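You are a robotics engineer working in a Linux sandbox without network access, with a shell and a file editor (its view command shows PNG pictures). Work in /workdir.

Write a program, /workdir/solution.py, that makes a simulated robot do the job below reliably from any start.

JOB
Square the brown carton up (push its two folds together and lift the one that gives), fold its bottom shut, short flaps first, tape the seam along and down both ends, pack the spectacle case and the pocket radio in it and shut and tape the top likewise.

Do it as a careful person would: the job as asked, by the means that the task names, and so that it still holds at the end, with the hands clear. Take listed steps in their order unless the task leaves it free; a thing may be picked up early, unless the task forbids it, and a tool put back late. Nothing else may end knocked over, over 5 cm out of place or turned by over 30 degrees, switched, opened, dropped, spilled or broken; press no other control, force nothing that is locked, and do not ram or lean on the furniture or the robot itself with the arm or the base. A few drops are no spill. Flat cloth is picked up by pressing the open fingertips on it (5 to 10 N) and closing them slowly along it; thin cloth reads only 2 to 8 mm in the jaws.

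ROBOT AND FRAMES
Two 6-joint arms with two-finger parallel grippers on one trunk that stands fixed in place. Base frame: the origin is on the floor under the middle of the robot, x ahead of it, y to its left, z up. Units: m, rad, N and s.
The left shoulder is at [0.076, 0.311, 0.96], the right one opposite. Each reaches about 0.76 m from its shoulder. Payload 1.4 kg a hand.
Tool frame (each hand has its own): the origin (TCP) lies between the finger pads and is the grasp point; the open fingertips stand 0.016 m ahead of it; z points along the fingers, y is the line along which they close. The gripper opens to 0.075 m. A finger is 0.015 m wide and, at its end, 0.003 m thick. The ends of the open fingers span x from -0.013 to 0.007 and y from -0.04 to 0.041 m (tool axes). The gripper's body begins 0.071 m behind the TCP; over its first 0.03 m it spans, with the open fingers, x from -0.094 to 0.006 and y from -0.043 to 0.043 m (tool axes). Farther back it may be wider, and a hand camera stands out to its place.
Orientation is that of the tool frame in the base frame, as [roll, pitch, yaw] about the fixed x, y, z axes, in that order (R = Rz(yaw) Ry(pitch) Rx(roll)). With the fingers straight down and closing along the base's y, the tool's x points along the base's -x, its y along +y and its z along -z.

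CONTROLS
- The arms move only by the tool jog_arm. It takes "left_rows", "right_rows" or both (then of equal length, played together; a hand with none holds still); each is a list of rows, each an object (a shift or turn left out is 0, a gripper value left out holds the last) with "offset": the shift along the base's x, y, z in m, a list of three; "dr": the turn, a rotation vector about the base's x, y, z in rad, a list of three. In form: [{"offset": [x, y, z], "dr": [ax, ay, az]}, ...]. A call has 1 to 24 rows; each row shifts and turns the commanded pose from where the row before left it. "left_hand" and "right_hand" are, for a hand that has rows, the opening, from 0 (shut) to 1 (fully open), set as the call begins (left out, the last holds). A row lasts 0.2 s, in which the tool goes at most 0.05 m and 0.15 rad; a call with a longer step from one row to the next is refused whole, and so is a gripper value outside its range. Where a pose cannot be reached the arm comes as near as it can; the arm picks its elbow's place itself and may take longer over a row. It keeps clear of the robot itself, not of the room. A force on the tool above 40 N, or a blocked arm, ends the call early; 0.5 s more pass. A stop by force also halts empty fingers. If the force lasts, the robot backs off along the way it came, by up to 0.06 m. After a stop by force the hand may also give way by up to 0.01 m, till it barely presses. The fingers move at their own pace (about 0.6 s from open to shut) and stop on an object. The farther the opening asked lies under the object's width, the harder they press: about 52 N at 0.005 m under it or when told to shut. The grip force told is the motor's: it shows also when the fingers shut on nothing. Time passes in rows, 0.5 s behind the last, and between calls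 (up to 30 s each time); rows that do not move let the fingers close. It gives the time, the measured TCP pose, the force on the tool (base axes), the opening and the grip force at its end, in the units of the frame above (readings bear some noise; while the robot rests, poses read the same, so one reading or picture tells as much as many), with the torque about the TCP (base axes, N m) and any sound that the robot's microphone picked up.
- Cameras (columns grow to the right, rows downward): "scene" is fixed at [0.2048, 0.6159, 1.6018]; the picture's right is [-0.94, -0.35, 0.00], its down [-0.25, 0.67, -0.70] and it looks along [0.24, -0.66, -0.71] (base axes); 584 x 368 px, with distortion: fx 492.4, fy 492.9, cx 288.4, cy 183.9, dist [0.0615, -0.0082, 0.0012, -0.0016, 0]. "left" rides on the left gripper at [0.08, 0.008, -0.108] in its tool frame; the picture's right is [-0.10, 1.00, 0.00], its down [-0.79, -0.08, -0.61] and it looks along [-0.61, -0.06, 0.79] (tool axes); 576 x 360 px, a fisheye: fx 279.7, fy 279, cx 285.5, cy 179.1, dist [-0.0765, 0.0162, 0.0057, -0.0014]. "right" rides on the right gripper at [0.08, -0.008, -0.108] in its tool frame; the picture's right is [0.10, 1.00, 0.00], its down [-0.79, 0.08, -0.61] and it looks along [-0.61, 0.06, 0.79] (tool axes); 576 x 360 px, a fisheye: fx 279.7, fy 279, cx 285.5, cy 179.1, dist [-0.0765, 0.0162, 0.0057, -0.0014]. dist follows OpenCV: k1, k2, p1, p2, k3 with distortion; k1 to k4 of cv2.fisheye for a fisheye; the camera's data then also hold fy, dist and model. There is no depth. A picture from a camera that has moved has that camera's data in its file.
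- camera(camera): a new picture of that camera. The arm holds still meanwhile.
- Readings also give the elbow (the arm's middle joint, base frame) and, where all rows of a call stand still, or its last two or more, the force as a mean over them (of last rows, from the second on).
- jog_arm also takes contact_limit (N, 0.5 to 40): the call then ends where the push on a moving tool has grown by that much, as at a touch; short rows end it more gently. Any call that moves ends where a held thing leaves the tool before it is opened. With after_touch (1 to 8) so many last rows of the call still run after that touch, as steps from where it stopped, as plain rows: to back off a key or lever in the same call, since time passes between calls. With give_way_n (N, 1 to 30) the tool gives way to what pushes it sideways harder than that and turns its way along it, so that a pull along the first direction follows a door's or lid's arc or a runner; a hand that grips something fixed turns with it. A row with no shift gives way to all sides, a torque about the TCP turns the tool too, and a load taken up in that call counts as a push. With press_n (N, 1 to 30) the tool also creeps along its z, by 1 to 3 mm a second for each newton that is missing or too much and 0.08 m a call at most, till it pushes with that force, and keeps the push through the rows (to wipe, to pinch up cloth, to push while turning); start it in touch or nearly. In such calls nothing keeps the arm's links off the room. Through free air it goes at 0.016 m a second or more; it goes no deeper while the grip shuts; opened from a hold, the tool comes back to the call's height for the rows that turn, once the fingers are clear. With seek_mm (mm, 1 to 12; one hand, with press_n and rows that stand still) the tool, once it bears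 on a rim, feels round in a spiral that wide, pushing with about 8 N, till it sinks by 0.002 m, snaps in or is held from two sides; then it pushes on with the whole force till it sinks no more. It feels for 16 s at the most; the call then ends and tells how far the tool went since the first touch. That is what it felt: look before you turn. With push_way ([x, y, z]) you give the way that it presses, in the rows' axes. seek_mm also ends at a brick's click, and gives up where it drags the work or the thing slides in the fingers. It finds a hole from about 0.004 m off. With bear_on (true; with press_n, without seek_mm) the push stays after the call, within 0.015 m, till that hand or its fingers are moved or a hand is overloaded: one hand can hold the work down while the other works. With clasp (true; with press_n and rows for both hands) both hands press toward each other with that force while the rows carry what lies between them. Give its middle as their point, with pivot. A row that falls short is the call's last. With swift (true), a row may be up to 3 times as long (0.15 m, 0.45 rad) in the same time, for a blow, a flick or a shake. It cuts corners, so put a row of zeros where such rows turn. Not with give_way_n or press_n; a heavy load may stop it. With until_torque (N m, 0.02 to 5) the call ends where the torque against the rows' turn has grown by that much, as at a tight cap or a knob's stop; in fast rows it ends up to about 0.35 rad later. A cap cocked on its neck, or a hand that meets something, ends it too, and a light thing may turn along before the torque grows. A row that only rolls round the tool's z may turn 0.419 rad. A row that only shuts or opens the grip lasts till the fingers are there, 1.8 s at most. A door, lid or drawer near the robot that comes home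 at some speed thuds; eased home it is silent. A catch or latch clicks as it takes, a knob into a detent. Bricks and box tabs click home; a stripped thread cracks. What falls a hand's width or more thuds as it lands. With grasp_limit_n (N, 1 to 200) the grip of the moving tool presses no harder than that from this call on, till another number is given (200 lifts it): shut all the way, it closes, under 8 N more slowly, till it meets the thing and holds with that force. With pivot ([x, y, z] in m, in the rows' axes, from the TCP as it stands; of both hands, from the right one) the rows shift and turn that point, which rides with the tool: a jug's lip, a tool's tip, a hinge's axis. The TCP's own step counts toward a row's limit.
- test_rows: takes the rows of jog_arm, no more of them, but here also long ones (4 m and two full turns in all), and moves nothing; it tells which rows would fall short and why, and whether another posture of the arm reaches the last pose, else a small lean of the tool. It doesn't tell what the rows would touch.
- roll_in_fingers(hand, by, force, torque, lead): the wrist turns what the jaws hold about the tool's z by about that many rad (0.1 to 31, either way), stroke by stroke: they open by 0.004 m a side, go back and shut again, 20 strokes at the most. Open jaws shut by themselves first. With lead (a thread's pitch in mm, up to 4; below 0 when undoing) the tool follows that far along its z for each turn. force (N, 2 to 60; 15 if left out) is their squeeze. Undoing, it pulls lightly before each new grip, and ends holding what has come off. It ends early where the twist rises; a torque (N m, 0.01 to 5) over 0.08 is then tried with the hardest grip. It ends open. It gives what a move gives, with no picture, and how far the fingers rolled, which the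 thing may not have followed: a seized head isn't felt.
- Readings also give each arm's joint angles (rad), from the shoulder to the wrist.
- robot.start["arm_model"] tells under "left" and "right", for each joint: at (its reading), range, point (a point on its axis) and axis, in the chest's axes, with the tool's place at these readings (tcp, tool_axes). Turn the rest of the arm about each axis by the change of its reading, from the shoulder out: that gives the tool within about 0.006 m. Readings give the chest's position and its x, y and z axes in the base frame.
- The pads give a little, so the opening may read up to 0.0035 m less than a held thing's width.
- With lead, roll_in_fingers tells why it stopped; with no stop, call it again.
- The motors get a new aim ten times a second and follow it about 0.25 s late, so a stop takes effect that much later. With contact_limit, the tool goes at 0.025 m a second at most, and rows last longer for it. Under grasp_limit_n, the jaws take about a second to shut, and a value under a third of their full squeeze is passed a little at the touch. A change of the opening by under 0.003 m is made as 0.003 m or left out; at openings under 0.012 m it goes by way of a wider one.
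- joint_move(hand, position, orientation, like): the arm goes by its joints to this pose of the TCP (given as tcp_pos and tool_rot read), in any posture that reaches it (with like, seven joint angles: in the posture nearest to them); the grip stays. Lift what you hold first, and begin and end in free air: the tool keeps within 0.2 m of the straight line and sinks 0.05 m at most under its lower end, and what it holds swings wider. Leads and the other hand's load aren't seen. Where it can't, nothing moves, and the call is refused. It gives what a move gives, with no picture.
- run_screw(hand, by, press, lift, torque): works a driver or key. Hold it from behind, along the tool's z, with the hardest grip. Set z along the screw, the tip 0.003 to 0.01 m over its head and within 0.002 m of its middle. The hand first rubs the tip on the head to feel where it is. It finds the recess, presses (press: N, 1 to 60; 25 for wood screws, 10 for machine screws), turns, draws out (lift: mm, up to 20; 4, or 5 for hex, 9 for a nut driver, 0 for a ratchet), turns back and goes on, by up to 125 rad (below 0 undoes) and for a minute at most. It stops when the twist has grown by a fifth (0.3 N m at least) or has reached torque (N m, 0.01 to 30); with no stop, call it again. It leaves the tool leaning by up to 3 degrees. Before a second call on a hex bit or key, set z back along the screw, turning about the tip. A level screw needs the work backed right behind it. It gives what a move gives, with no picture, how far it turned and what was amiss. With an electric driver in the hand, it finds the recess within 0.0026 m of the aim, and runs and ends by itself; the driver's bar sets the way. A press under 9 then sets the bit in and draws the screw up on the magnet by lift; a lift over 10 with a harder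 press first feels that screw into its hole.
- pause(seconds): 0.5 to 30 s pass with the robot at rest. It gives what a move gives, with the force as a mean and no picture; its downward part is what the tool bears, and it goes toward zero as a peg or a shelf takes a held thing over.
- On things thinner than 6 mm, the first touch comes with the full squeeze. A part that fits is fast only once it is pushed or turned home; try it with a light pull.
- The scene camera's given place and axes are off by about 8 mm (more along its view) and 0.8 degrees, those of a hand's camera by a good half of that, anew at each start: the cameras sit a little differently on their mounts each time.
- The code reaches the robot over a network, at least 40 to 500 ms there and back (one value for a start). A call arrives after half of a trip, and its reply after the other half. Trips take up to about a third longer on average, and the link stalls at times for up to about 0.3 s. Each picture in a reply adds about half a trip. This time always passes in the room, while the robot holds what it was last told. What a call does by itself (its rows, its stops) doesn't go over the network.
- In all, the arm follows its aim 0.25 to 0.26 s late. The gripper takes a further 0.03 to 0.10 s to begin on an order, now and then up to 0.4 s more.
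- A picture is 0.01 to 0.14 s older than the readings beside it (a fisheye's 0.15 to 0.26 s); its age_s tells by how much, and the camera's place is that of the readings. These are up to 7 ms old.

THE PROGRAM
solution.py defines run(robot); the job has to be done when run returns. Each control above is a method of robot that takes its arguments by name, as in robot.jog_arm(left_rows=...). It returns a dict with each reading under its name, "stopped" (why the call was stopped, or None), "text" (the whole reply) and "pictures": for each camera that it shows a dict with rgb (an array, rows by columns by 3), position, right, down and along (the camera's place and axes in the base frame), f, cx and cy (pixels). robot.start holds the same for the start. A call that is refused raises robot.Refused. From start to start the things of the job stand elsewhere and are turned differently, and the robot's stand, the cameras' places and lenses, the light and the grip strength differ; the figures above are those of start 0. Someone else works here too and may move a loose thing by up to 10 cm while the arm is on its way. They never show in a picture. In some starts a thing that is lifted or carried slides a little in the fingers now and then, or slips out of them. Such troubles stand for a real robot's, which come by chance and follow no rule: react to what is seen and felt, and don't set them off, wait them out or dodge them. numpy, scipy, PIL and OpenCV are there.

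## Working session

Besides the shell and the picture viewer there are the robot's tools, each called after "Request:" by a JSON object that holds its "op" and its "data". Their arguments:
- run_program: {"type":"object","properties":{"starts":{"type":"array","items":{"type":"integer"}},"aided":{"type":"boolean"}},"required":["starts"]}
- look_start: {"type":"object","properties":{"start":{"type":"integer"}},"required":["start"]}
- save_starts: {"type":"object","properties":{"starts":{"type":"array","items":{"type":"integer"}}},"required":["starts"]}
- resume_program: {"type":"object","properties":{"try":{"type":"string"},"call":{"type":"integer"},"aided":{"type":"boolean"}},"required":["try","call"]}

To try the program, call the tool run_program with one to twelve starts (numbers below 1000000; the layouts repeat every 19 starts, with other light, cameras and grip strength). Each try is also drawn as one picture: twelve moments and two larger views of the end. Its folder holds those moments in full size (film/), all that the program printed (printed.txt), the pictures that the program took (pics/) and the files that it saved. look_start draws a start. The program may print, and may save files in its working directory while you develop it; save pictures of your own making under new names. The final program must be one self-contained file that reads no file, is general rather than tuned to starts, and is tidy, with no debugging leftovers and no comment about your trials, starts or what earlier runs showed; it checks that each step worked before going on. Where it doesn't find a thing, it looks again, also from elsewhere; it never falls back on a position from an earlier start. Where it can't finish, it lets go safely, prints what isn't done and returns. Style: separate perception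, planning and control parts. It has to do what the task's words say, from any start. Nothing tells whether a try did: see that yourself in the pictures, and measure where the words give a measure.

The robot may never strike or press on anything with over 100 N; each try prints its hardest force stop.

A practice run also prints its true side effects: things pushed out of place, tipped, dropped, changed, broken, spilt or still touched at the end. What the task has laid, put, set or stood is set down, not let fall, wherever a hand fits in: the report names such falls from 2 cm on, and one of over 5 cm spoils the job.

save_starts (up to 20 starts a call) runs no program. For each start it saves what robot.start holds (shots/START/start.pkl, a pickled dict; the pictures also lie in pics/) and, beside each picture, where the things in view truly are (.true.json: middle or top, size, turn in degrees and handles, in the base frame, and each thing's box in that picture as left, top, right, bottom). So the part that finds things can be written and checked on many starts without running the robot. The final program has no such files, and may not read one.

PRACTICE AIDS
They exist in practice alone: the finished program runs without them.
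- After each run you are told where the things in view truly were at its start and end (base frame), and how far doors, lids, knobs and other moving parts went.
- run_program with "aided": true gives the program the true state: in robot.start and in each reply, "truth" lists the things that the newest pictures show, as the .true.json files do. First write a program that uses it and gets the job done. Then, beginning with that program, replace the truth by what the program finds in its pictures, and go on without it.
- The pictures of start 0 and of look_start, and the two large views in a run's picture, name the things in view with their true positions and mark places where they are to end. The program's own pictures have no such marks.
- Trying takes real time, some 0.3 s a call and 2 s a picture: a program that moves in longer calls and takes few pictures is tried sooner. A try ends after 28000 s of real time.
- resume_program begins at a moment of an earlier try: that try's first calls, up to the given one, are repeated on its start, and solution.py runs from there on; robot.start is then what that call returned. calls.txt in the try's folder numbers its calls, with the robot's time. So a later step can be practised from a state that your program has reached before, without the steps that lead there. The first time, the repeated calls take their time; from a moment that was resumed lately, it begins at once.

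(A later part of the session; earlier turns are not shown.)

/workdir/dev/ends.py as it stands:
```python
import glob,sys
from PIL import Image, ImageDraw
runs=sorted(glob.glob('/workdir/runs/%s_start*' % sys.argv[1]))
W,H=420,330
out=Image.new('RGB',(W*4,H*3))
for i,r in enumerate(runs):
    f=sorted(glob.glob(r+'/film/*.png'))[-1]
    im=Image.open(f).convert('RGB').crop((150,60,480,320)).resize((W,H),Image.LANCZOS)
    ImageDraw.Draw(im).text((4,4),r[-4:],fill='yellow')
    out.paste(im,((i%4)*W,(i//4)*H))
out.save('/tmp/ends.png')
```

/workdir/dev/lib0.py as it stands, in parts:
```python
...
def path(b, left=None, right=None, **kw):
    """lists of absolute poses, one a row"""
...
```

Request:
{"op": "run_program", "data": {"starts": [1060,1061,1062,1063,1064,1069,1072,1065,1066,1067,1068,1070]}}

```text
start 1060: the program ran to its end; ended at 1263 s after 754 calls; force stops 0; side effects: none; picture: runs/139_start1060/film.png
truly, at the start (base frame, m): brown carton middle [0.526, -0.253, 0.737], turned -84.0 degrees; spectacle case middle [0.528, 0.08, 0.757], turned -45.0 degrees; brown carton inside top [0.487, -0.257, 0.813], turned -84.0 degrees; pocket radio middle [0.584, 0.021, 0.77], turned 41.0 degrees; brown carton front bottom flap middle [0.443, -0.261, 0.737], turned to 0.0 degrees (shut 90.0, open 0.0); brown carton left bottom flap middle [0.443, -0.226, 0.743], turned to 0.0 degrees (shut 90.0, open 0.0); brown carton back bottom flap middle [0.458, -0.41, 0.746], turned to 0.0 degrees (shut 90.0, open 0.0); brown carton left wall middle [0.522, -0.218, 0.743], turned to 2.0 degrees (shut 90.0, open 0.0); brown carton back wall middle [0.541, -0.402, 0.746], turned to 178.0 degrees (shut 90.0, open 0.0); brown carton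 left top flap middle [0.602, -0.21, 0.743], turned to 0.0 degrees (shut 90.0, open 0.0); brown carton front top flap middle [0.609, -0.244, 0.737], turned to 0.0 degrees (shut 90.0, open 0.0); brown carton back top flap middle [0.624, -0.394, 0.746], turned to 0.0 degrees (shut 90.0, open 0.0)
truly, at the end (base frame, m): brown carton middle [0.505, -0.075, 0.782], turned -46.0 degrees; brown carton back top flap middle [0.421, -0.154, 0.828], turned to 90.2 degrees (shut 90.0, open 0.0); brown carton back wall middle [0.393, -0.18, 0.782], turned to 89.7 degrees (shut 90.0, open 0.0); brown carton right top flap middle [0.5, -0.181, 0.824], turned to 90.0 degrees (shut 90.0, open 0.0); brown carton left top flap middle [0.397, -0.074, 0.818], turned to 99.3 degrees (shut 90.0, open 0.0); brown carton front top flap middle [0.477, -0.101, 0.828], turned to 90.3 degrees (shut 90.0, open 0.0); brown carton right wall middle [0.526, -0.208, 0.782], turned to 90.3 degrees (shut 90.0, open 0.0); brown carton left wall middle [0.372, -0.047, 0.782], turned to 90.3 degrees (shut 90.0, open 0.0)
truly, parts that move: brown carton front bottom flap turns from 90 (shut) to 0 (open) degrees: 0 at the start, -2.2 to 90.5 on the way, 90 at the end; brown carton left bottom flap turns from 90 (shut) to 0 (open) degrees: 0 at the start, 0 to 159.2 on the way, 89.7 at the end; brown carton back bottom flap turns from 90 (shut) to 0 (open) degrees: 0 at the start, -9.8 to 90.4 on the way, 90 at the end; brown carton left wall turns from 90 (shut) to 0 (open) degrees: 2 at the start, 2 to 135 on the way, 90.3 at the end; brown carton back wall turns from 90 (shut) to 0 (open) degrees: 178 at the start, 45 to 178 on the way, 89.7 at the end; brown carton left top flap turns from 90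 (shut) to 0 (open) degrees: 0 at the start, 0 to 164.2 on the way, 99.3 at the end; brown carton front top flap turns from 90 (shut) to 0 (open) degrees: 0 at the start, -7.8 to 90.3 on the way, 90.3 at the end; brown carton back top flap turns from 90 (shut) to 0 (open) degrees: 0 at the start, -1 to 90.3 on the way, 90.2 at the end
The carton is packed and taped.

start 1061: the program ran to its end; ended at 1307 s after 748 calls; force stops 0; side effects: none; picture: runs/139_start1061/film.png
truly, at the start (base frame, m): brown carton middle [0.479, -0.096, 0.737], turned -99.0 degrees; spectacle case middle [0.522, 0.183, 0.757], turned 2.0 degrees; brown carton inside top [0.44, -0.09, 0.813], turned -99.0 degrees; pocket radio middle [0.604, 0.184, 0.77], turned 88.0 degrees; brown carton front bottom flap middle [0.397, -0.084, 0.737], turned to 0.0 degrees (shut 90.0, open 0.0); brown carton left bottom flap middle [0.406, -0.049, 0.743], turned to 0.0 degrees (shut 90.0, open 0.0); brown carton back bottom flap middle [0.374, -0.232, 0.746], turned to 0.0 degrees (shut 90.0, open 0.0); brown carton left wall middle [0.485, -0.062, 0.743], turned to 2.0 degrees (shut 90.0, open 0.0); brown carton right bottom flap middle [0.372, -0.267, 0.739], turned to -0.0 degrees (shut 90.0, open 0.0); brown carton back wall middle [0.457, -0.244, 0.746], turned to 178.0 degrees (shut 90.0, open 0.0); brown carton left top flap middle [0.564, -0.074, 0.743], turned to 0.0 degrees (shut 90.0, open 0.0); brown carton front top flap middle [0.562, -0.109, 0.737], turned to 0.0 degrees (shut 90.0, open 0.0); brown carton back top flap middle [0.54, -0.257, 0.746], turned to 0.0 degrees (shut 90.0, open 0.0); lost property tray middle [0.562, 0.184, 0.742], turned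 0.0 degrees
truly, at the end (base frame, m): brown carton middle [0.535, -0.027, 0.782], turned -38.0 degrees; brown carton left top flap middle [0.428, -0.042, 0.818], turned to 98.6 degrees (shut 90.0, open 0.0); brown carton back top flap middle [0.462, -0.117, 0.828], turned to 90.2 degrees (shut 90.0, open 0.0); brown carton left wall middle [0.399, -0.018, 0.782], turned to 90.2 degrees (shut 90.0, open 0.0); brown carton back wall middle [0.438, -0.147, 0.782], turned to 89.8 degrees (shut 90.0, open 0.0); brown carton front top flap middle [0.511, -0.057, 0.828], turned to 90.3 degrees (shut 90.0, open 0.0); brown carton front bottom flap middle [0.511, -0.057, 0.737], turned to 90.0 degrees (shut 90.0, open 0.0); lost property tray middle [0.567, 0.18, 0.742], turned 3.0 degrees
truly, parts that move: brown carton front bottom flap turns from 90 (shut) to 0 (open) degrees: 0 at the start, -1.9 to 90.4 on the way, 90 at the end; brown carton left bottom flap turns from 90 (shut) to 0 (open) degrees: 0 at the start, 0 to 157 on the way, 89.7 at the end; brown carton back bottom flap turns from 90 (shut) to 0 (open) degrees: 0 at the start, -10.7 to 90.4 on the way, 90 at the end; brown carton left wall turns from 90 (shut) to 0 (open) degrees: 2 at the start, 2 to 135 on the way, 90.2 at the end; brown carton right bottom flap turns from 90 (shut) to 0 (open) degrees: -0 at the start, -0 to 155.5 on the way, 89.7 at the end; brown carton back wall turns from 90 (shut) to 0 (open) degrees: 178 at the start, 45 to 178 on the way, 89.8 at the end; brown carton left top flap turns from 90 (shut) to 0 (open) degrees: 0 at the start, 0 to 162.8 on the way, 98.6 at the end; brown carton front top flap turns from 90 (shut) to 0 (open) degrees: 0 at the start, -9.3 to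 90.3 on the way, 90.3 at the end
The carton is packed and taped.

start 1062: the program ran to its end; ended at 1337 s after 759 calls; force stops 0; side effects: none; picture: runs/139_start1062/film.png
truly, at the start (base frame, m): brown carton middle [0.473, -0.094, 0.737], turned -69.0 degrees; spectacle case middle [0.558, 0.113, 0.757], turned 104.0 degrees; brown carton inside top [0.436, -0.108, 0.813], turned -69.0 degrees; pocket radio middle [0.54, 0.193, 0.77], turned -169.0 degrees; brown carton left bottom flap middle [0.386, -0.09, 0.743], turned to 0.0 degrees (shut 90.0, open 0.0); brown carton front bottom flap middle [0.395, -0.124, 0.737], turned to 0.0 degrees (shut 90.0, open 0.0); brown carton left wall middle [0.46, -0.061, 0.743], turned to 2.0 degrees (shut 90.0, open 0.0); brown carton back bottom flap middle [0.449, -0.264, 0.746], turned to 0.0 degrees (shut 90.0, open 0.0); brown carton right bottom flap middle [0.465, -0.295, 0.739], turned to -0.0 degrees (shut 90.0, open 0.0); brown carton back wall middle [0.527, -0.234, 0.746], turned to 178.0 degrees (shut 90.0, open 0.0); brown carton left top flap middle [0.535, -0.032, 0.743], turned to 0.0 degrees (shut 90.0, open 0.0); brown carton front top flap middle [0.551, -0.064, 0.737], turned to 0.0 degrees (shut 90.0, open 0.0); brown carton right wall middle [0.54, -0.267, 0.739], turned to 2.0 degrees (shut 90.0, open 0.0); brown carton back top flap middle [0.605, -0.203, 0.746], turned to 0.0 degrees (shut 90.0, open 0.0); lost property tray middle [0.549, 0.152, 0.742], turned 103.0 degrees
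truly, at the end (base frame, m): brown carton middle [0.572, -0.057, 0.782], turned -59.0 degrees; brown carton back top flap middle [0.472, -0.115, 0.828], turned to 90.2 degrees (shut 90.0, open 0.0); brown carton back wall middle [0.44, -0.135, 0.782], turned to 89.8 degrees (shut 90.0, open 0.0); brown carton left top flap middle [0.467, -0.032, 0.818], turned to 99.6 degrees (shut 90.0, open 0.0); brown carton left wall middle [0.448, 0.0, 0.782], turned to 90.2 degrees (shut 90.0, open 0.0); brown carton front top flap middle [0.539, -0.076, 0.828], turned to 90.2 degrees (shut 90.0, open 0.0); brown carton right top flap middle [0.544, -0.159, 0.824], turned to 89.9 degrees (shut 90.0, open 0.0); brown carton right wall middle [0.563, -0.192, 0.782], turned to 90.2 degrees (shut 90.0, open 0.0); lost property tray middle [0.558, 0.149, 0.742], turned 105.0 degrees
truly, parts that move: brown carton left bottom flap turns from 90 (shut) to 0 (open) degrees: 0 at the start, 0 to 161.2 on the way, 89.7 at the end; brown carton front bottom flap turns from 90 (shut) to 0 (open) degrees: 0 at the start, -1.7 to 90.5 on the way, 90 at the end; brown carton left wall turns from 90 (shut) to 0 (open) degrees: 2 at the start, 2 to 135 on the way, 90.2 at the end; brown carton back bottom flap turns from 90 (shut) to 0 (open) degrees: 0 at the start, -8.9 to 90.2 on the way, 90 at the end; brown carton right bottom flap turns from 90 (shut) to 0 (open) degrees: -0 at the start, -0 to 163.2 on the way, 89.7 at the end; brown carton back wall turns from 90 (shut) to 0 (open) degrees: 178 at the start, 45 to 178 on the way, 89.8 at the end; brown carton left top flap turns from 90 (shut) to 0 (open) degrees: 0 at the start, 0 to 164.4 on the way, 99.6 at the end; brown carton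 front top flap turns from 90 (shut) to 0 (open) degrees: 0 at the start, -8.5 to 90.2 on the way, 90.2 at the end
The carton is packed and taped.

start 1063: the program ran to its end; ended at 1212 s after 697 calls; force stops 0; side effects: none; picture: runs/139_start1063/film.png
truly, at the start (base frame, m): brown carton middle [0.462, -0.156, 0.737], turned -77.0 degrees; spectacle case middle [0.451, 0.243, 0.757], turned -69.0 degrees; brown carton inside top [0.424, -0.165, 0.813], turned -77.0 degrees; pocket radio middle [0.477, 0.166, 0.77], turned 17.0 degrees; brown carton front bottom flap middle [0.381, -0.175, 0.737], turned to 0.0 degrees (shut 90.0, open 0.0); brown carton left bottom flap middle [0.377, -0.14, 0.743], turned to 0.0 degrees (shut 90.0, open 0.0); brown carton back bottom flap middle [0.413, -0.321, 0.746], turned to 0.0 degrees (shut 90.0, open 0.0); brown carton left wall middle [0.455, -0.122, 0.743], turned to 2.0 degrees (shut 90.0, open 0.0); brown carton back wall middle [0.495, -0.303, 0.746], turned to 178.0 degrees (shut 90.0, open 0.0); brown carton left top flap middle [0.533, -0.105, 0.743], turned to 0.0 degrees (shut 90.0, open 0.0); brown carton front top flap middle [0.544, -0.138, 0.737], turned to 0.0 degrees (shut 90.0, open 0.0); brown carton back top flap middle [0.577, -0.284, 0.746], turned to 0.0 degrees (shut 90.0, open 0.0); lost property tray middle [0.464, 0.205, 0.742], turned -71.0 degrees
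truly, at the end (base frame, m): brown carton middle [0.56, -0.018, 0.782], turned -35.0 degrees; brown carton back top flap middle [0.492, -0.112, 0.828], turned to 90.0 degrees (shut 90.0, open 0.0); brown carton back wall middle [0.47, -0.143, 0.782], turned to 89.7 degrees (shut 90.0, open 0.0); brown carton left top flap middle [0.454, -0.038, 0.819], turned to 97.9 degrees (shut 90.0, open 0.0); brown carton left wall middle [0.424, -0.016, 0.782], turned to 90.3 degrees (shut 90.0, open 0.0); brown carton right top flap middle [0.576, -0.123, 0.824], turned to 89.7 degrees (shut 90.0, open 0.0); brown carton front top flap middle [0.538, -0.049, 0.828], turned to 90.0 degrees (shut 90.0, open 0.0); brown carton right wall middle [0.606, -0.145, 0.782], turned to 90.3 degrees (shut 90.0, open 0.0); lost property tray middle [0.468, 0.206, 0.742], turned -72.0 degrees
truly, parts that move: brown carton front bottom flap turns from 90 (shut) to 0 (open) degrees: 0 at the start, -1.5 to 90.5 on the way, 90 at the end; brown carton left bottom flap turns from 90 (shut) to 0 (open) degrees: 0 at the start, 0 to 160.6 on the way, 89.7 at the end; brown carton back bottom flap turns from 90 (shut) to 0 (open) degrees: 0 at the start, -9.5 to 90.5 on the way, 90 at the end; brown carton left wall turns from 90 (shut) to 0 (open) degrees: 2 at the start, 2 to 135 on the way, 90.3 at the end; brown carton back wall turns from 90 (shut) to 0 (open) degrees: 178 at the start, 45 to 178 on the way, 89.7 at the end; brown carton left top flap turns from 90 (shut) to 0 (open) degrees: 0 at the start, 0 to 162.2 on the way, 97.9 at the end; brown carton front top flap turns from 90 (shut) to 0 (open) degrees: 0 at the start, -8.7 to 90 on the way, 90 at the end; brown carton back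 top flap turns from 90 (shut) to 0 (open) degrees: 0 at the start, -0.7 to 90.1 on the way, 90 at the end
The carton is packed and taped.

start 1064: the program ran to its end; ended at 1117 s after 705 calls; force stops 0; side effects: none; picture: runs/139_start1064/film.png
truly, at the start (base frame, m): brown carton middle [0.52, -0.091, 0.737], turned -121.0 degrees; spectacle case middle [0.456, 0.22, 0.757], turned 0.0 degrees; brown carton inside top [0.486, -0.071, 0.813], turned -121.0 degrees; pocket radio middle [0.538, 0.217, 0.77], turned 86.0 degrees; brown carton back bottom flap middle [0.371, -0.177, 0.746], turned to 0.0 degrees (shut 90.0, open 0.0); brown carton right bottom flap middle [0.357, -0.209, 0.739], turned to -0.0 degrees (shut 90.0, open 0.0); brown carton back wall middle [0.443, -0.22, 0.746], turned to 178.0 degrees (shut 90.0, open 0.0); brown carton front bottom flap middle [0.448, -0.048, 0.737], turned to 0.0 degrees (shut 90.0, open 0.0); brown carton left bottom flap middle [0.47, -0.02, 0.743], turned to 0.0 degrees (shut 90.0, open 0.0); brown carton left wall middle [0.538, -0.061, 0.743], turned to 2.0 degrees (shut 90.0, open 0.0); brown carton back top flap middle [0.515, -0.263, 0.746], turned to 0.0 degrees (shut 90.0, open 0.0); brown carton front top flap middle [0.592, -0.134, 0.737], turned to 0.0 degrees (shut 90.0, open 0.0); brown carton left top flap middle [0.607, -0.102, 0.743], turned to 0.0 degrees (shut 90.0, open 0.0); lost property tray middle [0.496, 0.218, 0.742], turned -2.0 degrees
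truly, at the end (base frame, m): brown carton middle [0.56, -0.016, 0.782], turned -36.0 degrees; brown carton left top flap middle [0.454, -0.035, 0.818], turned to 98.9 degrees (shut 90.0, open 0.0); brown carton back top flap middle [0.492, -0.109, 0.828], turned to 90.3 degrees (shut 90.0, open 0.0); brown carton left wall middle [0.424, -0.013, 0.782], turned to 90.3 degrees (shut 90.0, open 0.0); brown carton back wall middle [0.469, -0.14, 0.782], turned to 89.7 degrees (shut 90.0, open 0.0); brown carton front top flap middle [0.538, -0.047, 0.828], turned to 90.3 degrees (shut 90.0, open 0.0); lost property tray middle [0.496, 0.218, 0.742], turned -2.0 degrees
truly, parts that move: brown carton back bottom flap turns from 90 (shut) to 0 (open) degrees: 0 at the start, -8.8 to 90.2 on the way, 90 at the end; brown carton right bottom flap turns from 90 (shut) to 0 (open) degrees: -0 at the start, -0 to 160.8 on the way, 89.7 at the end; brown carton back wall turns from 90 (shut) to 0 (open) degrees: 178 at the start, 45 to 178 on the way, 89.7 at the end; brown carton front bottom flap turns from 90 (shut) to 0 (open) degrees: 0 at the start, -2 to 90.5 on the way, 90 at the end; brown carton left bottom flap turns from 90 (shut) to 0 (open) degrees: 0 at the start, 0 to 161.4 on the way, 89.7 at the end; brown carton left wall turns from 90 (shut) to 0 (open) degrees: 2 at the start, 2 to 135 on the way, 90.3 at the end; brown carton back top flap turns from 90 (shut) to 0 (open) degrees: 0 at the start, -0.9 to 90.3 on the way, 90.3 at the end; brown carton front top flap turns from 90 (shut) to 0 (open) degrees: 0 at the start, -9.5 to 90.3 on the way, 90.3 at the end
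The carton is packed and taped.

start 1069: the program ran to its end; ended at 1173 s after 699 calls; force stops 0; side effects: none; picture: runs/139_start1069/film.png
truly, at the start (base frame, m): brown carton middle [0.502, 0.021, 0.737], turned -77.0 degrees; spectacle case middle [0.554, 0.228, 0.757], turned 80.0 degrees; brown carton inside top [0.464, 0.012, 0.813], turned -77.0 degrees; pocket radio middle [0.571, 0.308, 0.77], turned 166.0 degrees; brown carton front bottom flap middle [0.42, 0.002, 0.737], turned to 0.0 degrees (shut 90.0, open 0.0); brown carton left bottom flap middle [0.416, 0.037, 0.743], turned to 0.0 degrees (shut 90.0, open 0.0); brown carton back bottom flap middle [0.454, -0.144, 0.746], turned to 0.0 degrees (shut 90.0, open 0.0); brown carton left wall middle [0.494, 0.055, 0.743], turned to 2.0 degrees (shut 90.0, open 0.0); brown carton back wall middle [0.536, -0.126, 0.746], turned to 178.0 degrees (shut 90.0, open 0.0); brown carton left top flap middle [0.572, 0.073, 0.743], turned to 0.0 degrees (shut 90.0, open 0.0); brown carton front top flap middle [0.584, 0.039, 0.737], turned to 0.0 degrees (shut 90.0, open 0.0); brown carton back top flap middle [0.617, -0.107, 0.746], turned to 0.0 degrees (shut 90.0, open 0.0)
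truly, at the end (base frame, m): brown carton middle [0.546, -0.019, 0.782], turned -38.0 degrees; brown carton left top flap middle [0.44, -0.035, 0.822], turned to 93.6 degrees (shut 90.0, open 0.0); brown carton left wall middle [0.41, -0.011, 0.782], turned to 90.4 degrees (shut 90.0, open 0.0); brown carton back top flap middle [0.475, -0.11, 0.828], turned to 90.2 degrees (shut 90.0, open 0.0); brown carton back wall middle [0.451, -0.14, 0.782], turned to 89.6 degrees (shut 90.0, open 0.0); brown carton front top flap middle [0.523, -0.049, 0.828], turned to 90.1 degrees (shut 90.0, open 0.0)
truly, parts that move: brown carton front bottom flap turns from 90 (shut) to 0 (open) degrees: 0 at the start, -2 to 90.5 on the way, 90 at the end; brown carton left bottom flap turns from 90 (shut) to 0 (open) degrees: 0 at the start, 0 to 159.4 on the way, 89.7 at the end; brown carton back bottom flap turns from 90 (shut) to 0 (open) degrees: 0 at the start, -8.6 to 90.5 on the way, 90 at the end; brown carton left wall turns from 90 (shut) to 0 (open) degrees: 2 at the start, 2 to 135 on the way, 90.4 at the end; brown carton back wall turns from 90 (shut) to 0 (open) degrees: 178 at the start, 45 to 178 on the way, 89.6 at the end; brown carton left top flap turns from 90 (shut) to 0 (open) degrees: 0 at the start, 0 to 156 on the way, 93.6 at the end; brown carton front top flap turns from 90 (shut) to 0 (open) degrees: 0 at the start, -7.1 to 90.1 on the way, 90.1 at the end; brown carton back top flap turns from 90 (shut) to 0 (open) degrees: 0 at the start, -2.1 to 90.3 on the way, 90.2 at the end
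The carton is packed and taped.

start 1072: the program ran to its end; ended at 1278 s after 698 calls; force stops 0; side effects: none; picture: runs/139_start1072/film.png
truly, at the start (base frame, m): brown carton middle [0.479, 0.015, 0.737], turned -93.0 degrees; spectacle case middle [0.58, 0.296, 0.757], turned -105.0 degrees; brown carton inside top [0.44, 0.017, 0.813], turned -93.0 degrees; pocket radio middle [0.556, 0.218, 0.77], turned -19.0 degrees; red tape gun middle [0.519, -0.489, 0.764], turned -15.0 degrees; brown carton right bottom flap middle [0.391, -0.166, 0.739], turned to -0.0 degrees (shut 90.0, open 0.0); brown carton back bottom flap middle [0.389, -0.131, 0.746], turned to 0.0 degrees (shut 90.0, open 0.0); brown carton right wall middle [0.471, -0.17, 0.739], turned to 2.0 degrees (shut 90.0, open 0.0); brown carton back wall middle [0.473, -0.135, 0.746], turned to 178.0 degrees (shut 90.0, open 0.0); brown carton back top flap middle [0.556, -0.138, 0.746], turned to 0.0 degrees (shut 90.0, open 0.0)
truly, at the end (base frame, m): brown carton middle [0.544, -0.02, 0.782], turned -33.0 degrees; red tape gun middle [0.524, -0.489, 0.764], turned -14.0 degrees; brown carton back wall middle [0.46, -0.148, 0.782], turned to 89.7 degrees (shut 90.0, open 0.0); brown carton back top flap middle [0.481, -0.116, 0.828], turned to 90.2 degrees (shut 90.0, open 0.0); brown carton left top flap middle [0.44, -0.044, 0.818], turned to 98.8 degrees (shut 90.0, open 0.0); brown carton left wall middle [0.408, -0.023, 0.782], turned to 90.3 degrees (shut 90.0, open 0.0)
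truly, parts that move: brown carton right bottom flap turns from 90 (shut) to 0 (open) degrees: -0 at the start, -0 to 157.8 on the way, 89.7 at the end; brown carton back bottom flap turns from 90 (shut) to 0 (open) degrees: 0 at the start, -7.8 to 90.2 on the way, 90 at the end; brown carton right wall turns from 90 (shut) to 0 (open) degrees: 2 at the start, 2 to 135 on the way, 90.3 at the end; brown carton back wall turns from 90 (shut) to 0 (open) degrees: 178 at the start, 45 to 178 on the way, 89.7 at the end; brown carton back top flap turns from 90 (shut) to 0 (open) degrees: 0 at the start, -0.1 to 90.3 on the way, 90.2 at the end; brown carton left bottom flap turns from 90 (shut) to 0 (open) degrees: 0 at the start, 0 to 159 on the way, 89.7 at the end; brown carton front bottom flap turns from 90 (shut) to 0 (open) degrees: 0 at the start, -2.2 to 90.5 on the way, 90 at the end; brown carton left wall turns from 90 (shut) to 0 (open) degrees: 2 at the start, 2 to 135 on the way, 90.3 at the end
The carton is packed and taped.

start 1065: the program ran to its end; ended at 801 s after 423 calls; force stops 0; side effects: none; picture: runs/139_start1065/film.png
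truly, at the start (base frame, m): brown carton middle [0.514, -0.186, 0.737], turned -93.0 degrees; spectacle case middle [0.569, 0.103, 0.757], turned -68.0 degrees; brown carton inside top [0.475, -0.184, 0.813], turned -93.0 degrees; pocket radio middle [0.597, 0.026, 0.77], turned 18.0 degrees; brown carton back bottom flap middle [0.423, -0.331, 0.746], turned to 0.0 degrees (shut 90.0, open 0.0); brown carton front bottom flap middle [0.431, -0.181, 0.737], turned to 0.0 degrees (shut 90.0, open 0.0); brown carton left bottom flap middle [0.436, -0.146, 0.743], turned to 0.0 degrees (shut 90.0, open 0.0); brown carton back wall middle [0.506, -0.335, 0.746], turned to 178.0 degrees (shut 90.0, open 0.0); brown carton left wall middle [0.516, -0.151, 0.743], turned to 2.0 degrees (shut 90.0, open 0.0); brown carton back top flap middle [0.59, -0.34, 0.746], turned to 0.0 degrees (shut 90.0, open 0.0); brown carton front top flap middle [0.598, -0.19, 0.737], turned to 0.0 degrees (shut 90.0, open 0.0); brown carton left top flap middle [0.596, -0.155, 0.743], turned to 0.0 degrees (shut 90.0, open 0.0)
truly, at the end (base frame, m): brown carton middle [0.408, -0.185, 0.856], turned -54.0 degrees; spectacle case middle [0.586, 0.106, 0.757], turned -68.0 degrees; brown carton inside top [0.47, -0.14, 0.896], turned -54.0 degrees; pocket radio middle [0.611, 0.028, 0.77], turned 18.0 degrees; brown carton front bottom flap middle [0.432, -0.167, 0.925], turned to 52.6 degrees (shut 90.0, open 0.0); brown carton right bottom flap middle [0.515, -0.201, 0.894], turned to 96.0 degrees (shut 90.0, open 0.0); brown carton front top flap middle [0.408, -0.185, 0.773], turned to 0.4 degrees (shut 90.0, open 0.0); brown carton left bottom flap middle [0.427, -0.083, 0.895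], turned to 95.1 degrees (shut 90.0, open 0.0); brown carton back bottom flap middle [0.51, -0.116, 0.925], turned to 52.3 degrees (shut 90.0, open 0.0); brown carton left wall middle [0.406, -0.051, 0.856], turned to 88.1 degrees (shut 90.0, open 0.0); brown carton right top flap middle [0.537, -0.232, 0.777], turned to -0.0 degrees (shut 90.0, open 0.0); brown carton back wall middle [0.535, -0.099, 0.856], turned to 91.9 degrees (shut 90.0, open 0.0); brown carton left top flap middle [0.406, -0.052, 0.777], turned to 1.3 degrees (shut 90.0, open 0.0); brown carton back top flap middle [0.535, -0.099, 0.773], turned to 0.2 degrees (shut 90.0, open 0.0)
truly, parts that move: brown carton back bottom flap turns from 90 (shut) to 0 (open) degrees: 0 at the start, -9.8 to 90 on the way, 52.3 at the end; brown carton front bottom flap turns from 90 (shut) to 0 (open) degrees: 0 at the start, -0.9 to 90.4 on the way, 52.6 at the end; brown carton left bottom flap turns from 90 (shut) to 0 (open) degrees: 0 at the start, 0 to 156.9 on the way, 95.1 at the end; brown carton back wall turns from 90 (shut) to 0 (open) degrees: 178 at the start, 45 to 178 on the way, 91.9 at the end; brown carton left wall turns from 90 (shut) to 0 (open) degrees: 2 at the start, 2 to 135 on the way, 88.1 at the end; brown carton back top flap turns from 90 (shut) to 0 (open) degrees: 0 at the start, -0.7 to 3.1 on the way, 0.2 at the end; brown carton front top flap turns from 90 (shut) to 0 (open) degrees: 0 at the start, -1.7 to 5 on the way, 0.4 at the end; brown carton left top flap turns from 90 (shut) to 0 (open) degrees: 0 at the start, 0 to 4.2 on the way, 1.3 at the end
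Trouble: stopped in row 13 (right hand): the held thing left the tool; the commanded pose is now the measured one.
Trouble: the right hand finds no way to [ 0.76 -0.52  0.83].
Trouble: the right hand finds no way to [ 0.76 -0.52  0.83].
Trouble: the right hand finds no way to [ 0.76 -0.52  0.83].
Trouble: the right hand finds no way to [ 0.76 -0.52  0.83].
Trouble: the right hand finds no way to [ 0.76 -0.52  0.83].
Trouble: the right hand finds no way to [ 0.76 -0.54  0.82].
Trouble: the right hand finds no way to [ 0.76 -0.54  0.82].
Trouble: the right hand finds no way to [ 0.76 -0.54  0.82].
Trouble: the right hand finds no way to [ 0.76 -0.54  0.82].
Trouble: the right hand finds no way to [ 0.76 -0.54  0.82].
Trouble: the right hand finds no way to [ 0.76 -0.54  0.82].
Not done: taping the bottom; turning the carton over; packing the spectacle case; packing the pocket radio; folding the top shut; taping the top; putting the tape gun back; putting the tray back; taking the hands clear.

start 1066: the program ran to its end; ended at 1451 s after 757 calls; force stops 0; side effects: none; picture: runs/139_start1066/film.png
truly, at the start (base frame, m): brown carton middle [0.555, -0.169, 0.737], turned -109.0 degrees; spectacle case middle [0.527, 0.088, 0.757], turned 18.0 degrees; brown carton inside top [0.518, -0.157, 0.813], turned -109.0 degrees; pocket radio middle [0.605, 0.111, 0.77], turned 104.0 degrees; brown carton right bottom flap middle [0.42, -0.319, 0.739], turned to -0.0 degrees (shut 90.0, open 0.0); brown carton back bottom flap middle [0.428, -0.284, 0.746], turned to 0.0 degrees (shut 90.0, open 0.0); brown carton back wall middle [0.507, -0.311, 0.746], turned to 178.0 degrees (shut 90.0, open 0.0); red tape gun middle [0.565, -0.568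, 0.764], turned 9.0 degrees
truly, at the end (base frame, m): brown carton middle [0.529, -0.067, 0.782], turned -60.0 degrees; brown carton back wall middle [0.396, -0.143, 0.782], turned to 89.8 degrees (shut 90.0, open 0.0); red tape gun middle [0.57, -0.569, 0.764], turned 8.0 degrees
truly, parts that move: brown carton right bottom flap turns from 90 (shut) to 0 (open) degrees: -0 at the start, -0 to 160.6 on the way, 89.7 at the end; brown carton back bottom flap turns from 90 (shut) to 0 (open) degrees: 0 at the start, -8.8 to 90.5 on the way, 90 at the end; brown carton back wall turns from 90 (shut) to 0 (open) degrees: 178 at the start, 45 to 178 on the way, 89.8 at the end; brown carton left bottom flap turns from 90 (shut) to 0 (open) degrees: 0 at the start, 0 to 159.3 on the way, 89.7 at the end; brown carton front bottom flap turns from 90 (shut) to 0 (open) degrees: 0 at the start, -1.5 to 90.5 on the way, 90 at the end; brown carton left wall turns from 90 (shut) to 0 (open) degrees: 2 at the start, 2 to 135 on the way, 90.2 at the end; brown carton back top flap turns from 90 (shut) to 0 (open) degrees: 0 at the start, -1.2 to 90.3 on the way, 90.3 at the end; brown carton left top flap turns from 90 (shut) to 0 (open) degrees: 0 at the start, 0 to 164.2 on the way, 98.5 at the end
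The carton is packed and taped.

start 1067: the program ran to its end; ended at 1399 s after 776 calls; force stops 0; side effects: none; picture: runs/139_start1067/film.png
truly, at the start (base frame, m): brown carton middle [0.481, -0.267, 0.737], turned -79.0 degrees; spectacle case middle [0.421, 0.017, 0.757], turned -173.0 degrees; brown carton inside top [0.442, -0.275, 0.813], turned -79.0 degrees; pocket radio middle [0.339, 0.009, 0.77], turned -87.0 degrees; brown carton left bottom flap middle [0.395, -0.248, 0.743], turned to 0.0 degrees (shut 90.0, open 0.0); brown carton front bottom flap middle [0.399, -0.284, 0.737], turned to 0.0 degrees (shut 90.0, open 0.0); brown carton left wall middle [0.474, -0.233, 0.743], turned to 2.0 degrees (shut 90.0, open 0.0); brown carton back bottom flap middle [0.428, -0.43, 0.746], turned to 0.0 degrees (shut 90.0, open 0.0); brown carton back wall middle [0.51, -0.414, 0.746], turned to 178.0 degrees (shut 90.0, open 0.0); brown carton left top flap middle [0.552, -0.217, 0.743], turned to 0.0 degrees (shut 90.0, open 0.0); brown carton front top flap middle [0.563, -0.25, 0.737], turned to 0.0 degrees (shut 90.0, open 0.0); lost property tray middle [0.381, 0.013, 0.742], turned -175.0 degrees; brown carton back top flap middle [0.593, -0.397, 0.746], turned to 0.0 degrees (shut 90.0, open 0.0)
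truly, at the end (base frame, m): brown carton middle [0.564, -0.191, 0.782], turned -71.0 degrees; brown carton back top flap middle [0.455, -0.228, 0.828], turned to 90.2 degrees (shut 90.0, open 0.0); brown carton back wall middle [0.419, -0.241, 0.782], turned to 89.7 degrees (shut 90.0, open 0.0); brown carton left top flap middle [0.467, -0.146, 0.818], turned to 99.4 degrees (shut 90.0, open 0.0); brown carton right top flap middle [0.516, -0.285, 0.824], turned to 89.9 degrees (shut 90.0, open 0.0); brown carton front top flap middle [0.528, -0.204, 0.828], turned to 90.1 degrees (shut 90.0, open 0.0); brown carton left wall middle [0.454, -0.11, 0.782], turned to 90.3 degrees (shut 90.0, open 0.0); brown carton back bottom flap middle [0.455, -0.228, 0.737], turned to 90.0 degrees (shut 90.0, open 0.0); lost property tray middle [0.392, 0.019, 0.742], turned -175.0 degrees
truly, parts that move: brown carton left bottom flap turns from 90 (shut) to 0 (open) degrees: 0 at the start, 0 to 160.4 on the way, 89.7 at the end; brown carton front bottom flap turns from 90 (shut) to 0 (open) degrees: 0 at the start, -1.6 to 90.5 on the way, 90 at the end; brown carton left wall turns from 90 (shut) to 0 (open) degrees: 2 at the start, 2 to 135 on the way, 90.3 at the end; brown carton back bottom flap turns from 90 (shut) to 0 (open) degrees: 0 at the start, -9.5 to 90.2 on the way, 90 at the end; brown carton back wall turns from 90 (shut) to 0 (open) degrees: 178 at the start, 45 to 178 on the way, 89.7 at the end; brown carton left top flap turns from 90 (shut) to 0 (open) degrees: 0 at the start, -1.5 to 164.2 on the way, 99.4 at the end; brown carton front top flap turns from 90 (shut) to 0 (open) degrees: 0 at the start, -7.4 to 90.1 on the way, 90.1 at the end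; brown carton back top flap turns from 90 (shut) to 0 (open) degrees: 0 at the start, -1 to 90.3 on the way, 90.2 at the end
The carton is packed and taped.

start 1068: the program ran to its end; ended at 1211 s after 757 calls; force stops 0; side effects: none; picture: runs/139_start1068/film.png
truly, at the start (base frame, m): brown carton middle [0.548, -0.174, 0.737], turned -100.0 degrees; spectacle case middle [0.584, 0.072, 0.757], turned 96.0 degrees; brown carton inside top [0.509, -0.167, 0.813], turned -100.0 degrees; pocket radio middle [0.579, 0.154, 0.77], turned -178.0 degrees; brown carton back bottom flap middle [0.439, -0.307, 0.746], turned to 0.0 degrees (shut 90.0, open 0.0); brown carton front bottom flap middle [0.466, -0.159, 0.737], turned to 0.0 degrees (shut 90.0, open 0.0); brown carton left bottom flap middle [0.476, -0.126, 0.743], turned to 0.0 degrees (shut 90.0, open 0.0); brown carton right bottom flap middle [0.436, -0.342, 0.739], turned to -0.0 degrees (shut 90.0, open 0.0); brown carton back wall middle [0.521, -0.322, 0.746], turned to 178.0 degrees (shut 90.0, open 0.0); brown carton left wall middle [0.554, -0.14, 0.743], turned to 2.0 degrees (shut 90.0, open 0.0); brown carton back top flap middle [0.604, -0.337, 0.746], turned to 0.0 degrees (shut 90.0, open 0.0); brown carton front top flap middle [0.631, -0.189, 0.737], turned to 0.0 degrees (shut 90.0, open 0.0); brown carton left top flap middle [0.633, -0.154, 0.743], turned to 0.0 degrees (shut 90.0, open 0.0)
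truly, at the end (base frame, m): brown carton middle [0.583, -0.097, 0.782], turned -71.0 degrees; brown carton back top flap middle [0.473, -0.134, 0.828], turned to 90.2 degrees (shut 90.0, open 0.0); brown carton back wall middle [0.437, -0.146, 0.782], turned to 89.7 degrees (shut 90.0, open 0.0); brown carton right top flap middle [0.535, -0.191, 0.824], turned to 90.0 degrees (shut 90.0, open 0.0); brown carton left top flap middle [0.485, -0.052, 0.818], turned to 98.8 degrees (shut 90.0, open 0.0); brown carton front top flap middle [0.547, -0.109, 0.828], turned to 90.3 degrees (shut 90.0, open 0.0); brown carton left wall middle [0.473, -0.016, 0.782], turned to 90.3 degrees (shut 90.0, open 0.0); lost property tray middle [0.589, 0.111, 0.742], turned 95.0 degrees
truly, parts that move: brown carton back bottom flap turns from 90 (shut) to 0 (open) degrees: 0 at the start, -8.6 to 90.5 on the way, 90 at the end; brown carton front bottom flap turns from 90 (shut) to 0 (open) degrees: 0 at the start, -1.5 to 90.5 on the way, 90 at the end; brown carton left bottom flap turns from 90 (shut) to 0 (open) degrees: 0 at the start, 0 to 159.4 on the way, 89.7 at the end; brown carton right bottom flap turns from 90 (shut) to 0 (open) degrees: -0 at the start, -0 to 160.4 on the way, 89.7 at the end; brown carton back wall turns from 90 (shut) to 0 (open) degrees: 178 at the start, 45 to 178 on the way, 89.7 at the end; brown carton left wall turns from 90 (shut) to 0 (open) degrees: 2 at the start, 2 to 135 on the way, 90.3 at the end; brown carton back top flap turns from 90 (shut) to 0 (open) degrees: 0 at the start, -1 to 90.3 on the way, 90.2 at the end; brown carton front top flap turns from 90 (shut) to 0 (open) degrees: 0 at the start, -7.1 to 90.3 on the way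, 90.3 at the end
The carton is packed and taped.

start 1070: the program ran to its end; ended at 1118 s after 684 calls; force stops 0; side effects: none; picture: runs/139_start1070/film.png
truly, at the start (base frame, m): brown carton middle [0.465, -0.201, 0.737], turned -82.0 degrees; spectacle case middle [0.49, 0.11, 0.757], turned 99.0 degrees; brown carton inside top [0.425, -0.206, 0.813], turned -82.0 degrees; pocket radio middle [0.48, 0.191, 0.77], turned -175.0 degrees; brown carton left bottom flap middle [0.381, -0.177, 0.743], turned to 0.0 degrees (shut 90.0, open 0.0); brown carton front bottom flap middle [0.382, -0.212, 0.737], turned to 0.0 degrees (shut 90.0, open 0.0); brown carton left wall middle [0.46, -0.166, 0.743], turned to 2.0 degrees (shut 90.0, open 0.0); brown carton back bottom flap middle [0.401, -0.361, 0.746], turned to 0.0 degrees (shut 90.0, open 0.0); brown carton back wall middle [0.484, -0.35, 0.746], turned to 178.0 degrees (shut 90.0, open 0.0); brown carton left top flap middle [0.539, -0.156, 0.743], turned to 0.0 degrees (shut 90.0, open 0.0); brown carton front top flap middle [0.548, -0.19, 0.737], turned to 0.0 degrees (shut 90.0, open 0.0); brown carton back top flap middle [0.567, -0.339, 0.746], turned to 0.0 degrees (shut 90.0, open 0.0); lost property tray middle [0.485, 0.15, 0.742], turned 97.0 degrees
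truly, at the end (base frame, m): brown carton middle [0.544, -0.022, 0.782], turned -37.0 degrees; brown carton back top flap middle [0.474, -0.114, 0.828], turned to 90.2 degrees (shut 90.0, open 0.0); brown carton back wall middle [0.451, -0.144, 0.782], turned to 89.7 degrees (shut 90.0, open 0.0); brown carton left top flap middle [0.438, -0.039, 0.818], turned to 99.0 degrees (shut 90.0, open 0.0); brown carton right top flap middle [0.557, -0.127, 0.824], turned to 90.0 degrees (shut 90.0, open 0.0); brown carton left wall middle [0.408, -0.016, 0.782], turned to 90.3 degrees (shut 90.0, open 0.0); brown carton front top flap middle [0.521, -0.053, 0.828], turned to 90.3 degrees (shut 90.0, open 0.0); lost property tray middle [0.486, 0.157, 0.742], turned 98.0 degrees
truly, parts that move: brown carton left bottom flap turns from 90 (shut) to 0 (open) degrees: 0 at the start, 0 to 160.6 on the way, 89.7 at the end; brown carton front bottom flap turns from 90 (shut) to 0 (open) degrees: 0 at the start, -2.1 to 90.5 on the way, 90 at the end; brown carton left wall turns from 90 (shut) to 0 (open) degrees: 2 at the start, 2 to 135 on the way, 90.3 at the end; brown carton back bottom flap turns from 90 (shut) to 0 (open) degrees: 0 at the start, -8.9 to 90.3 on the way, 90 at the end; brown carton back wall turns from 90 (shut) to 0 (open) degrees: 178 at the start, 45 to 178 on the way, 89.7 at the end; brown carton left top flap turns from 90 (shut) to 0 (open) degrees: 0 at the start, 0 to 163.8 on the way, 99 at the end; brown carton front top flap turns from 90 (shut) to 0 (open) degrees: 0 at the start, -7 to 90.3 on the way, 90.3 at the end; brown carton back top flap turns from 90 (shut) to 0 (open) degrees: 0 at the start, -1.4 to 90.3 on the way, 90.2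 at the end
The carton is packed and taped.
```

```bash
cd /workdir
cmp solution.py dev/final_5.py && echo same; python dev/ends.py 139; R=runs/139_start1065; grep -n joint_move $R/calls.txt | cut -c1-50; ls $R/film; python - <<'E'
import glob,os
R='/workdir/runs/139_start1065/'
L=[l.split() for l in open(R+'calls.txt')]
cams=[int(l[0]) for l in L if l[-1]=='camera']
files=sorted((f for f in glob.glob(R+'pics/*.png') if int(os.path.basename(f).split('_')[0])>0), key=lambda f:int(os.path.basename(f).split('_')[0]))
of=dict(zip(cams[::-1],files[::-1]))
n=[int(l[0]) for l in L if l[-1]=='joint_move'][0]
print([(c,os.path.basename(of[c])) for c in cams if -16<c-n<30])
print(' | '.join(' '.join(l) for l in L[n-14:n+24]))
E
```

```text
same
277:277 553.4 s joint_move
278:278 554.5 s joint_move
00_0s.png
01_71s.png
02_133s.png
03_231s.png
04_396s.png
05_469s.png
06_559s.png
07_632s.png
08_678s.png
09_703s.png
10_749s.png
11_801s.png
[(262, '295_scene.png'), (266, '299_left.png'), (267, '300_right.png'), (268, '301_scene.png'), (281, '314_left.png'), (282, '315_right.png'), (283, '316_scene.png'), (286, '319_left.png'), (287, '320_right.png'), (288, '321_scene.png'), (293, '326_left.png'), (294, '327_right.png'), (295, '328_scene.png'), (300, '333_left.png'), (301, '334_right.png'), (302, '335_scene.png')]
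264 529.4 s jog_arm | 265 530.9 s pause | 266 531.3 s camera | 267 532.0 s camera | 268 532.7 s camera | 269 535.3 s jog_arm | 270 536.7 s jog_arm | 271 538.8 s jog_arm | 272 541.6 s jog_arm | 273 543.9 s jog_arm | 274 545.7 s jog_arm | 275 550.2 s jog_arm | 276 552.2 s pause | 277 553.4 s joint_move | 278 554.5 s joint_move | 279 555.7 s jog_arm | 280 557.1 s pause | 281 557.6 s camera | 282 558.3 s camera | 283 559.0 s camera | 284 565.9 s jog_arm | 285 567.4 s pause | 286 567.8 s camera | 287 568.5 s camera | 288 569.2 s camera | 289 572.7 s pause | 290 573.9 s jog_arm | 291 576.1 s jog_arm | 292 577.5 s pause | 293 578.0 s camera | 294 578.7 s camera | 295 579.4 s camera | 296 585.6 s pause | 297 586.8 s jog_arm | 298 588.8 s jog_arm | 299 590.2 s pause | 300 590.7 s camera | 301 591.4 s camera
```

View /workdir/runs/139_start1065/film.png

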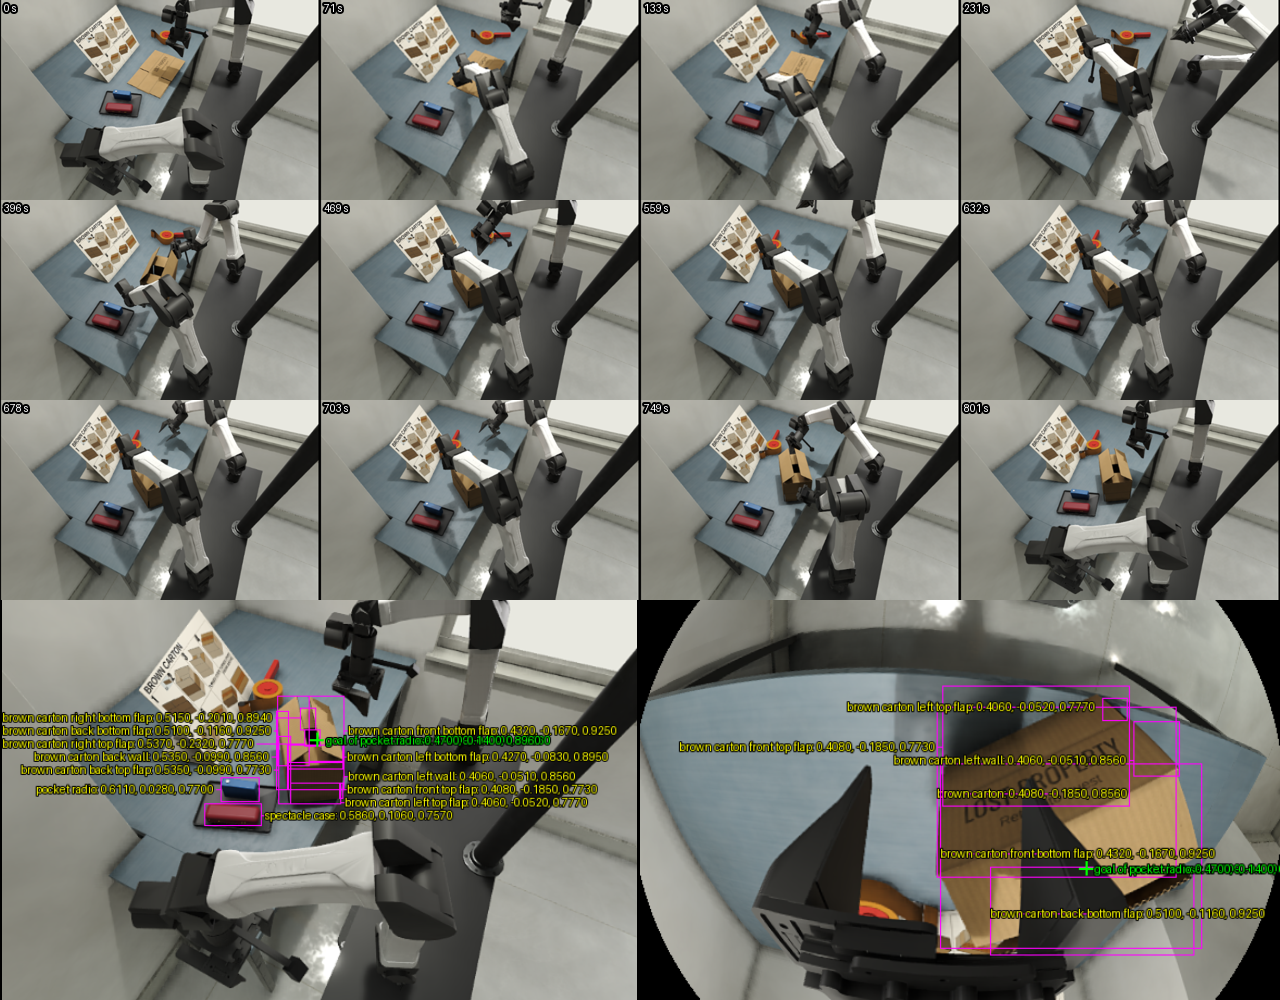

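```bash
cd /workdir; cmp solution.py dev/final_5.py && echo same; wc -l dev/src/*; ls -la /tmp/ends.png; cat runs/139_start1065/printed.txt | head -60
```

```text
same
   147 dev/src/1_geometry.py
   105 dev/src/2_robot.py
   349 dev/src/3_things.py
   349 dev/src/4_perception.py
   841 dev/src/5_planning.py
   296 dev/src/6_control.py
   585 dev/src/7_skills.py
   245 dev/src/8_job.py
  2917 total
-rw-r--r-- 1 agent agent 1651389 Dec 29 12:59 /tmp/ends.png
Trouble: stopped in row 13 (right hand): the held thing left the tool; the commanded pose is now the measured one.
Trouble: the right hand finds no way to [ 0.76 -0.52  0.83].
Trouble: the right hand finds no way to [ 0.76 -0.52  0.83].
Trouble: the right hand finds no way to [ 0.76 -0.52  0.83].
Trouble: the right hand finds no way to [ 0.76 -0.52  0.83].
Trouble: the right hand finds no way to [ 0.76 -0.52  0.83].
Trouble: the right hand finds no way to [ 0.76 -0.54  0.82].
Trouble: the right hand finds no way to [ 0.76 -0.54  0.82].
Trouble: the right hand finds no way to [ 0.76 -0.54  0.82].
Trouble: the right hand finds no way to [ 0.76 -0.54  0.82].
Trouble: the right hand finds no way to [ 0.76 -0.54  0.82].
Trouble: the right hand finds no way to [ 0.76 -0.54  0.82].
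Not done: taping the bottom; turning the carton over; packing the spectacle case; packing the pocket radio; folding the top shut; taping the top; putting the tape gun back; putting the tray back; taking the hands clear.
```

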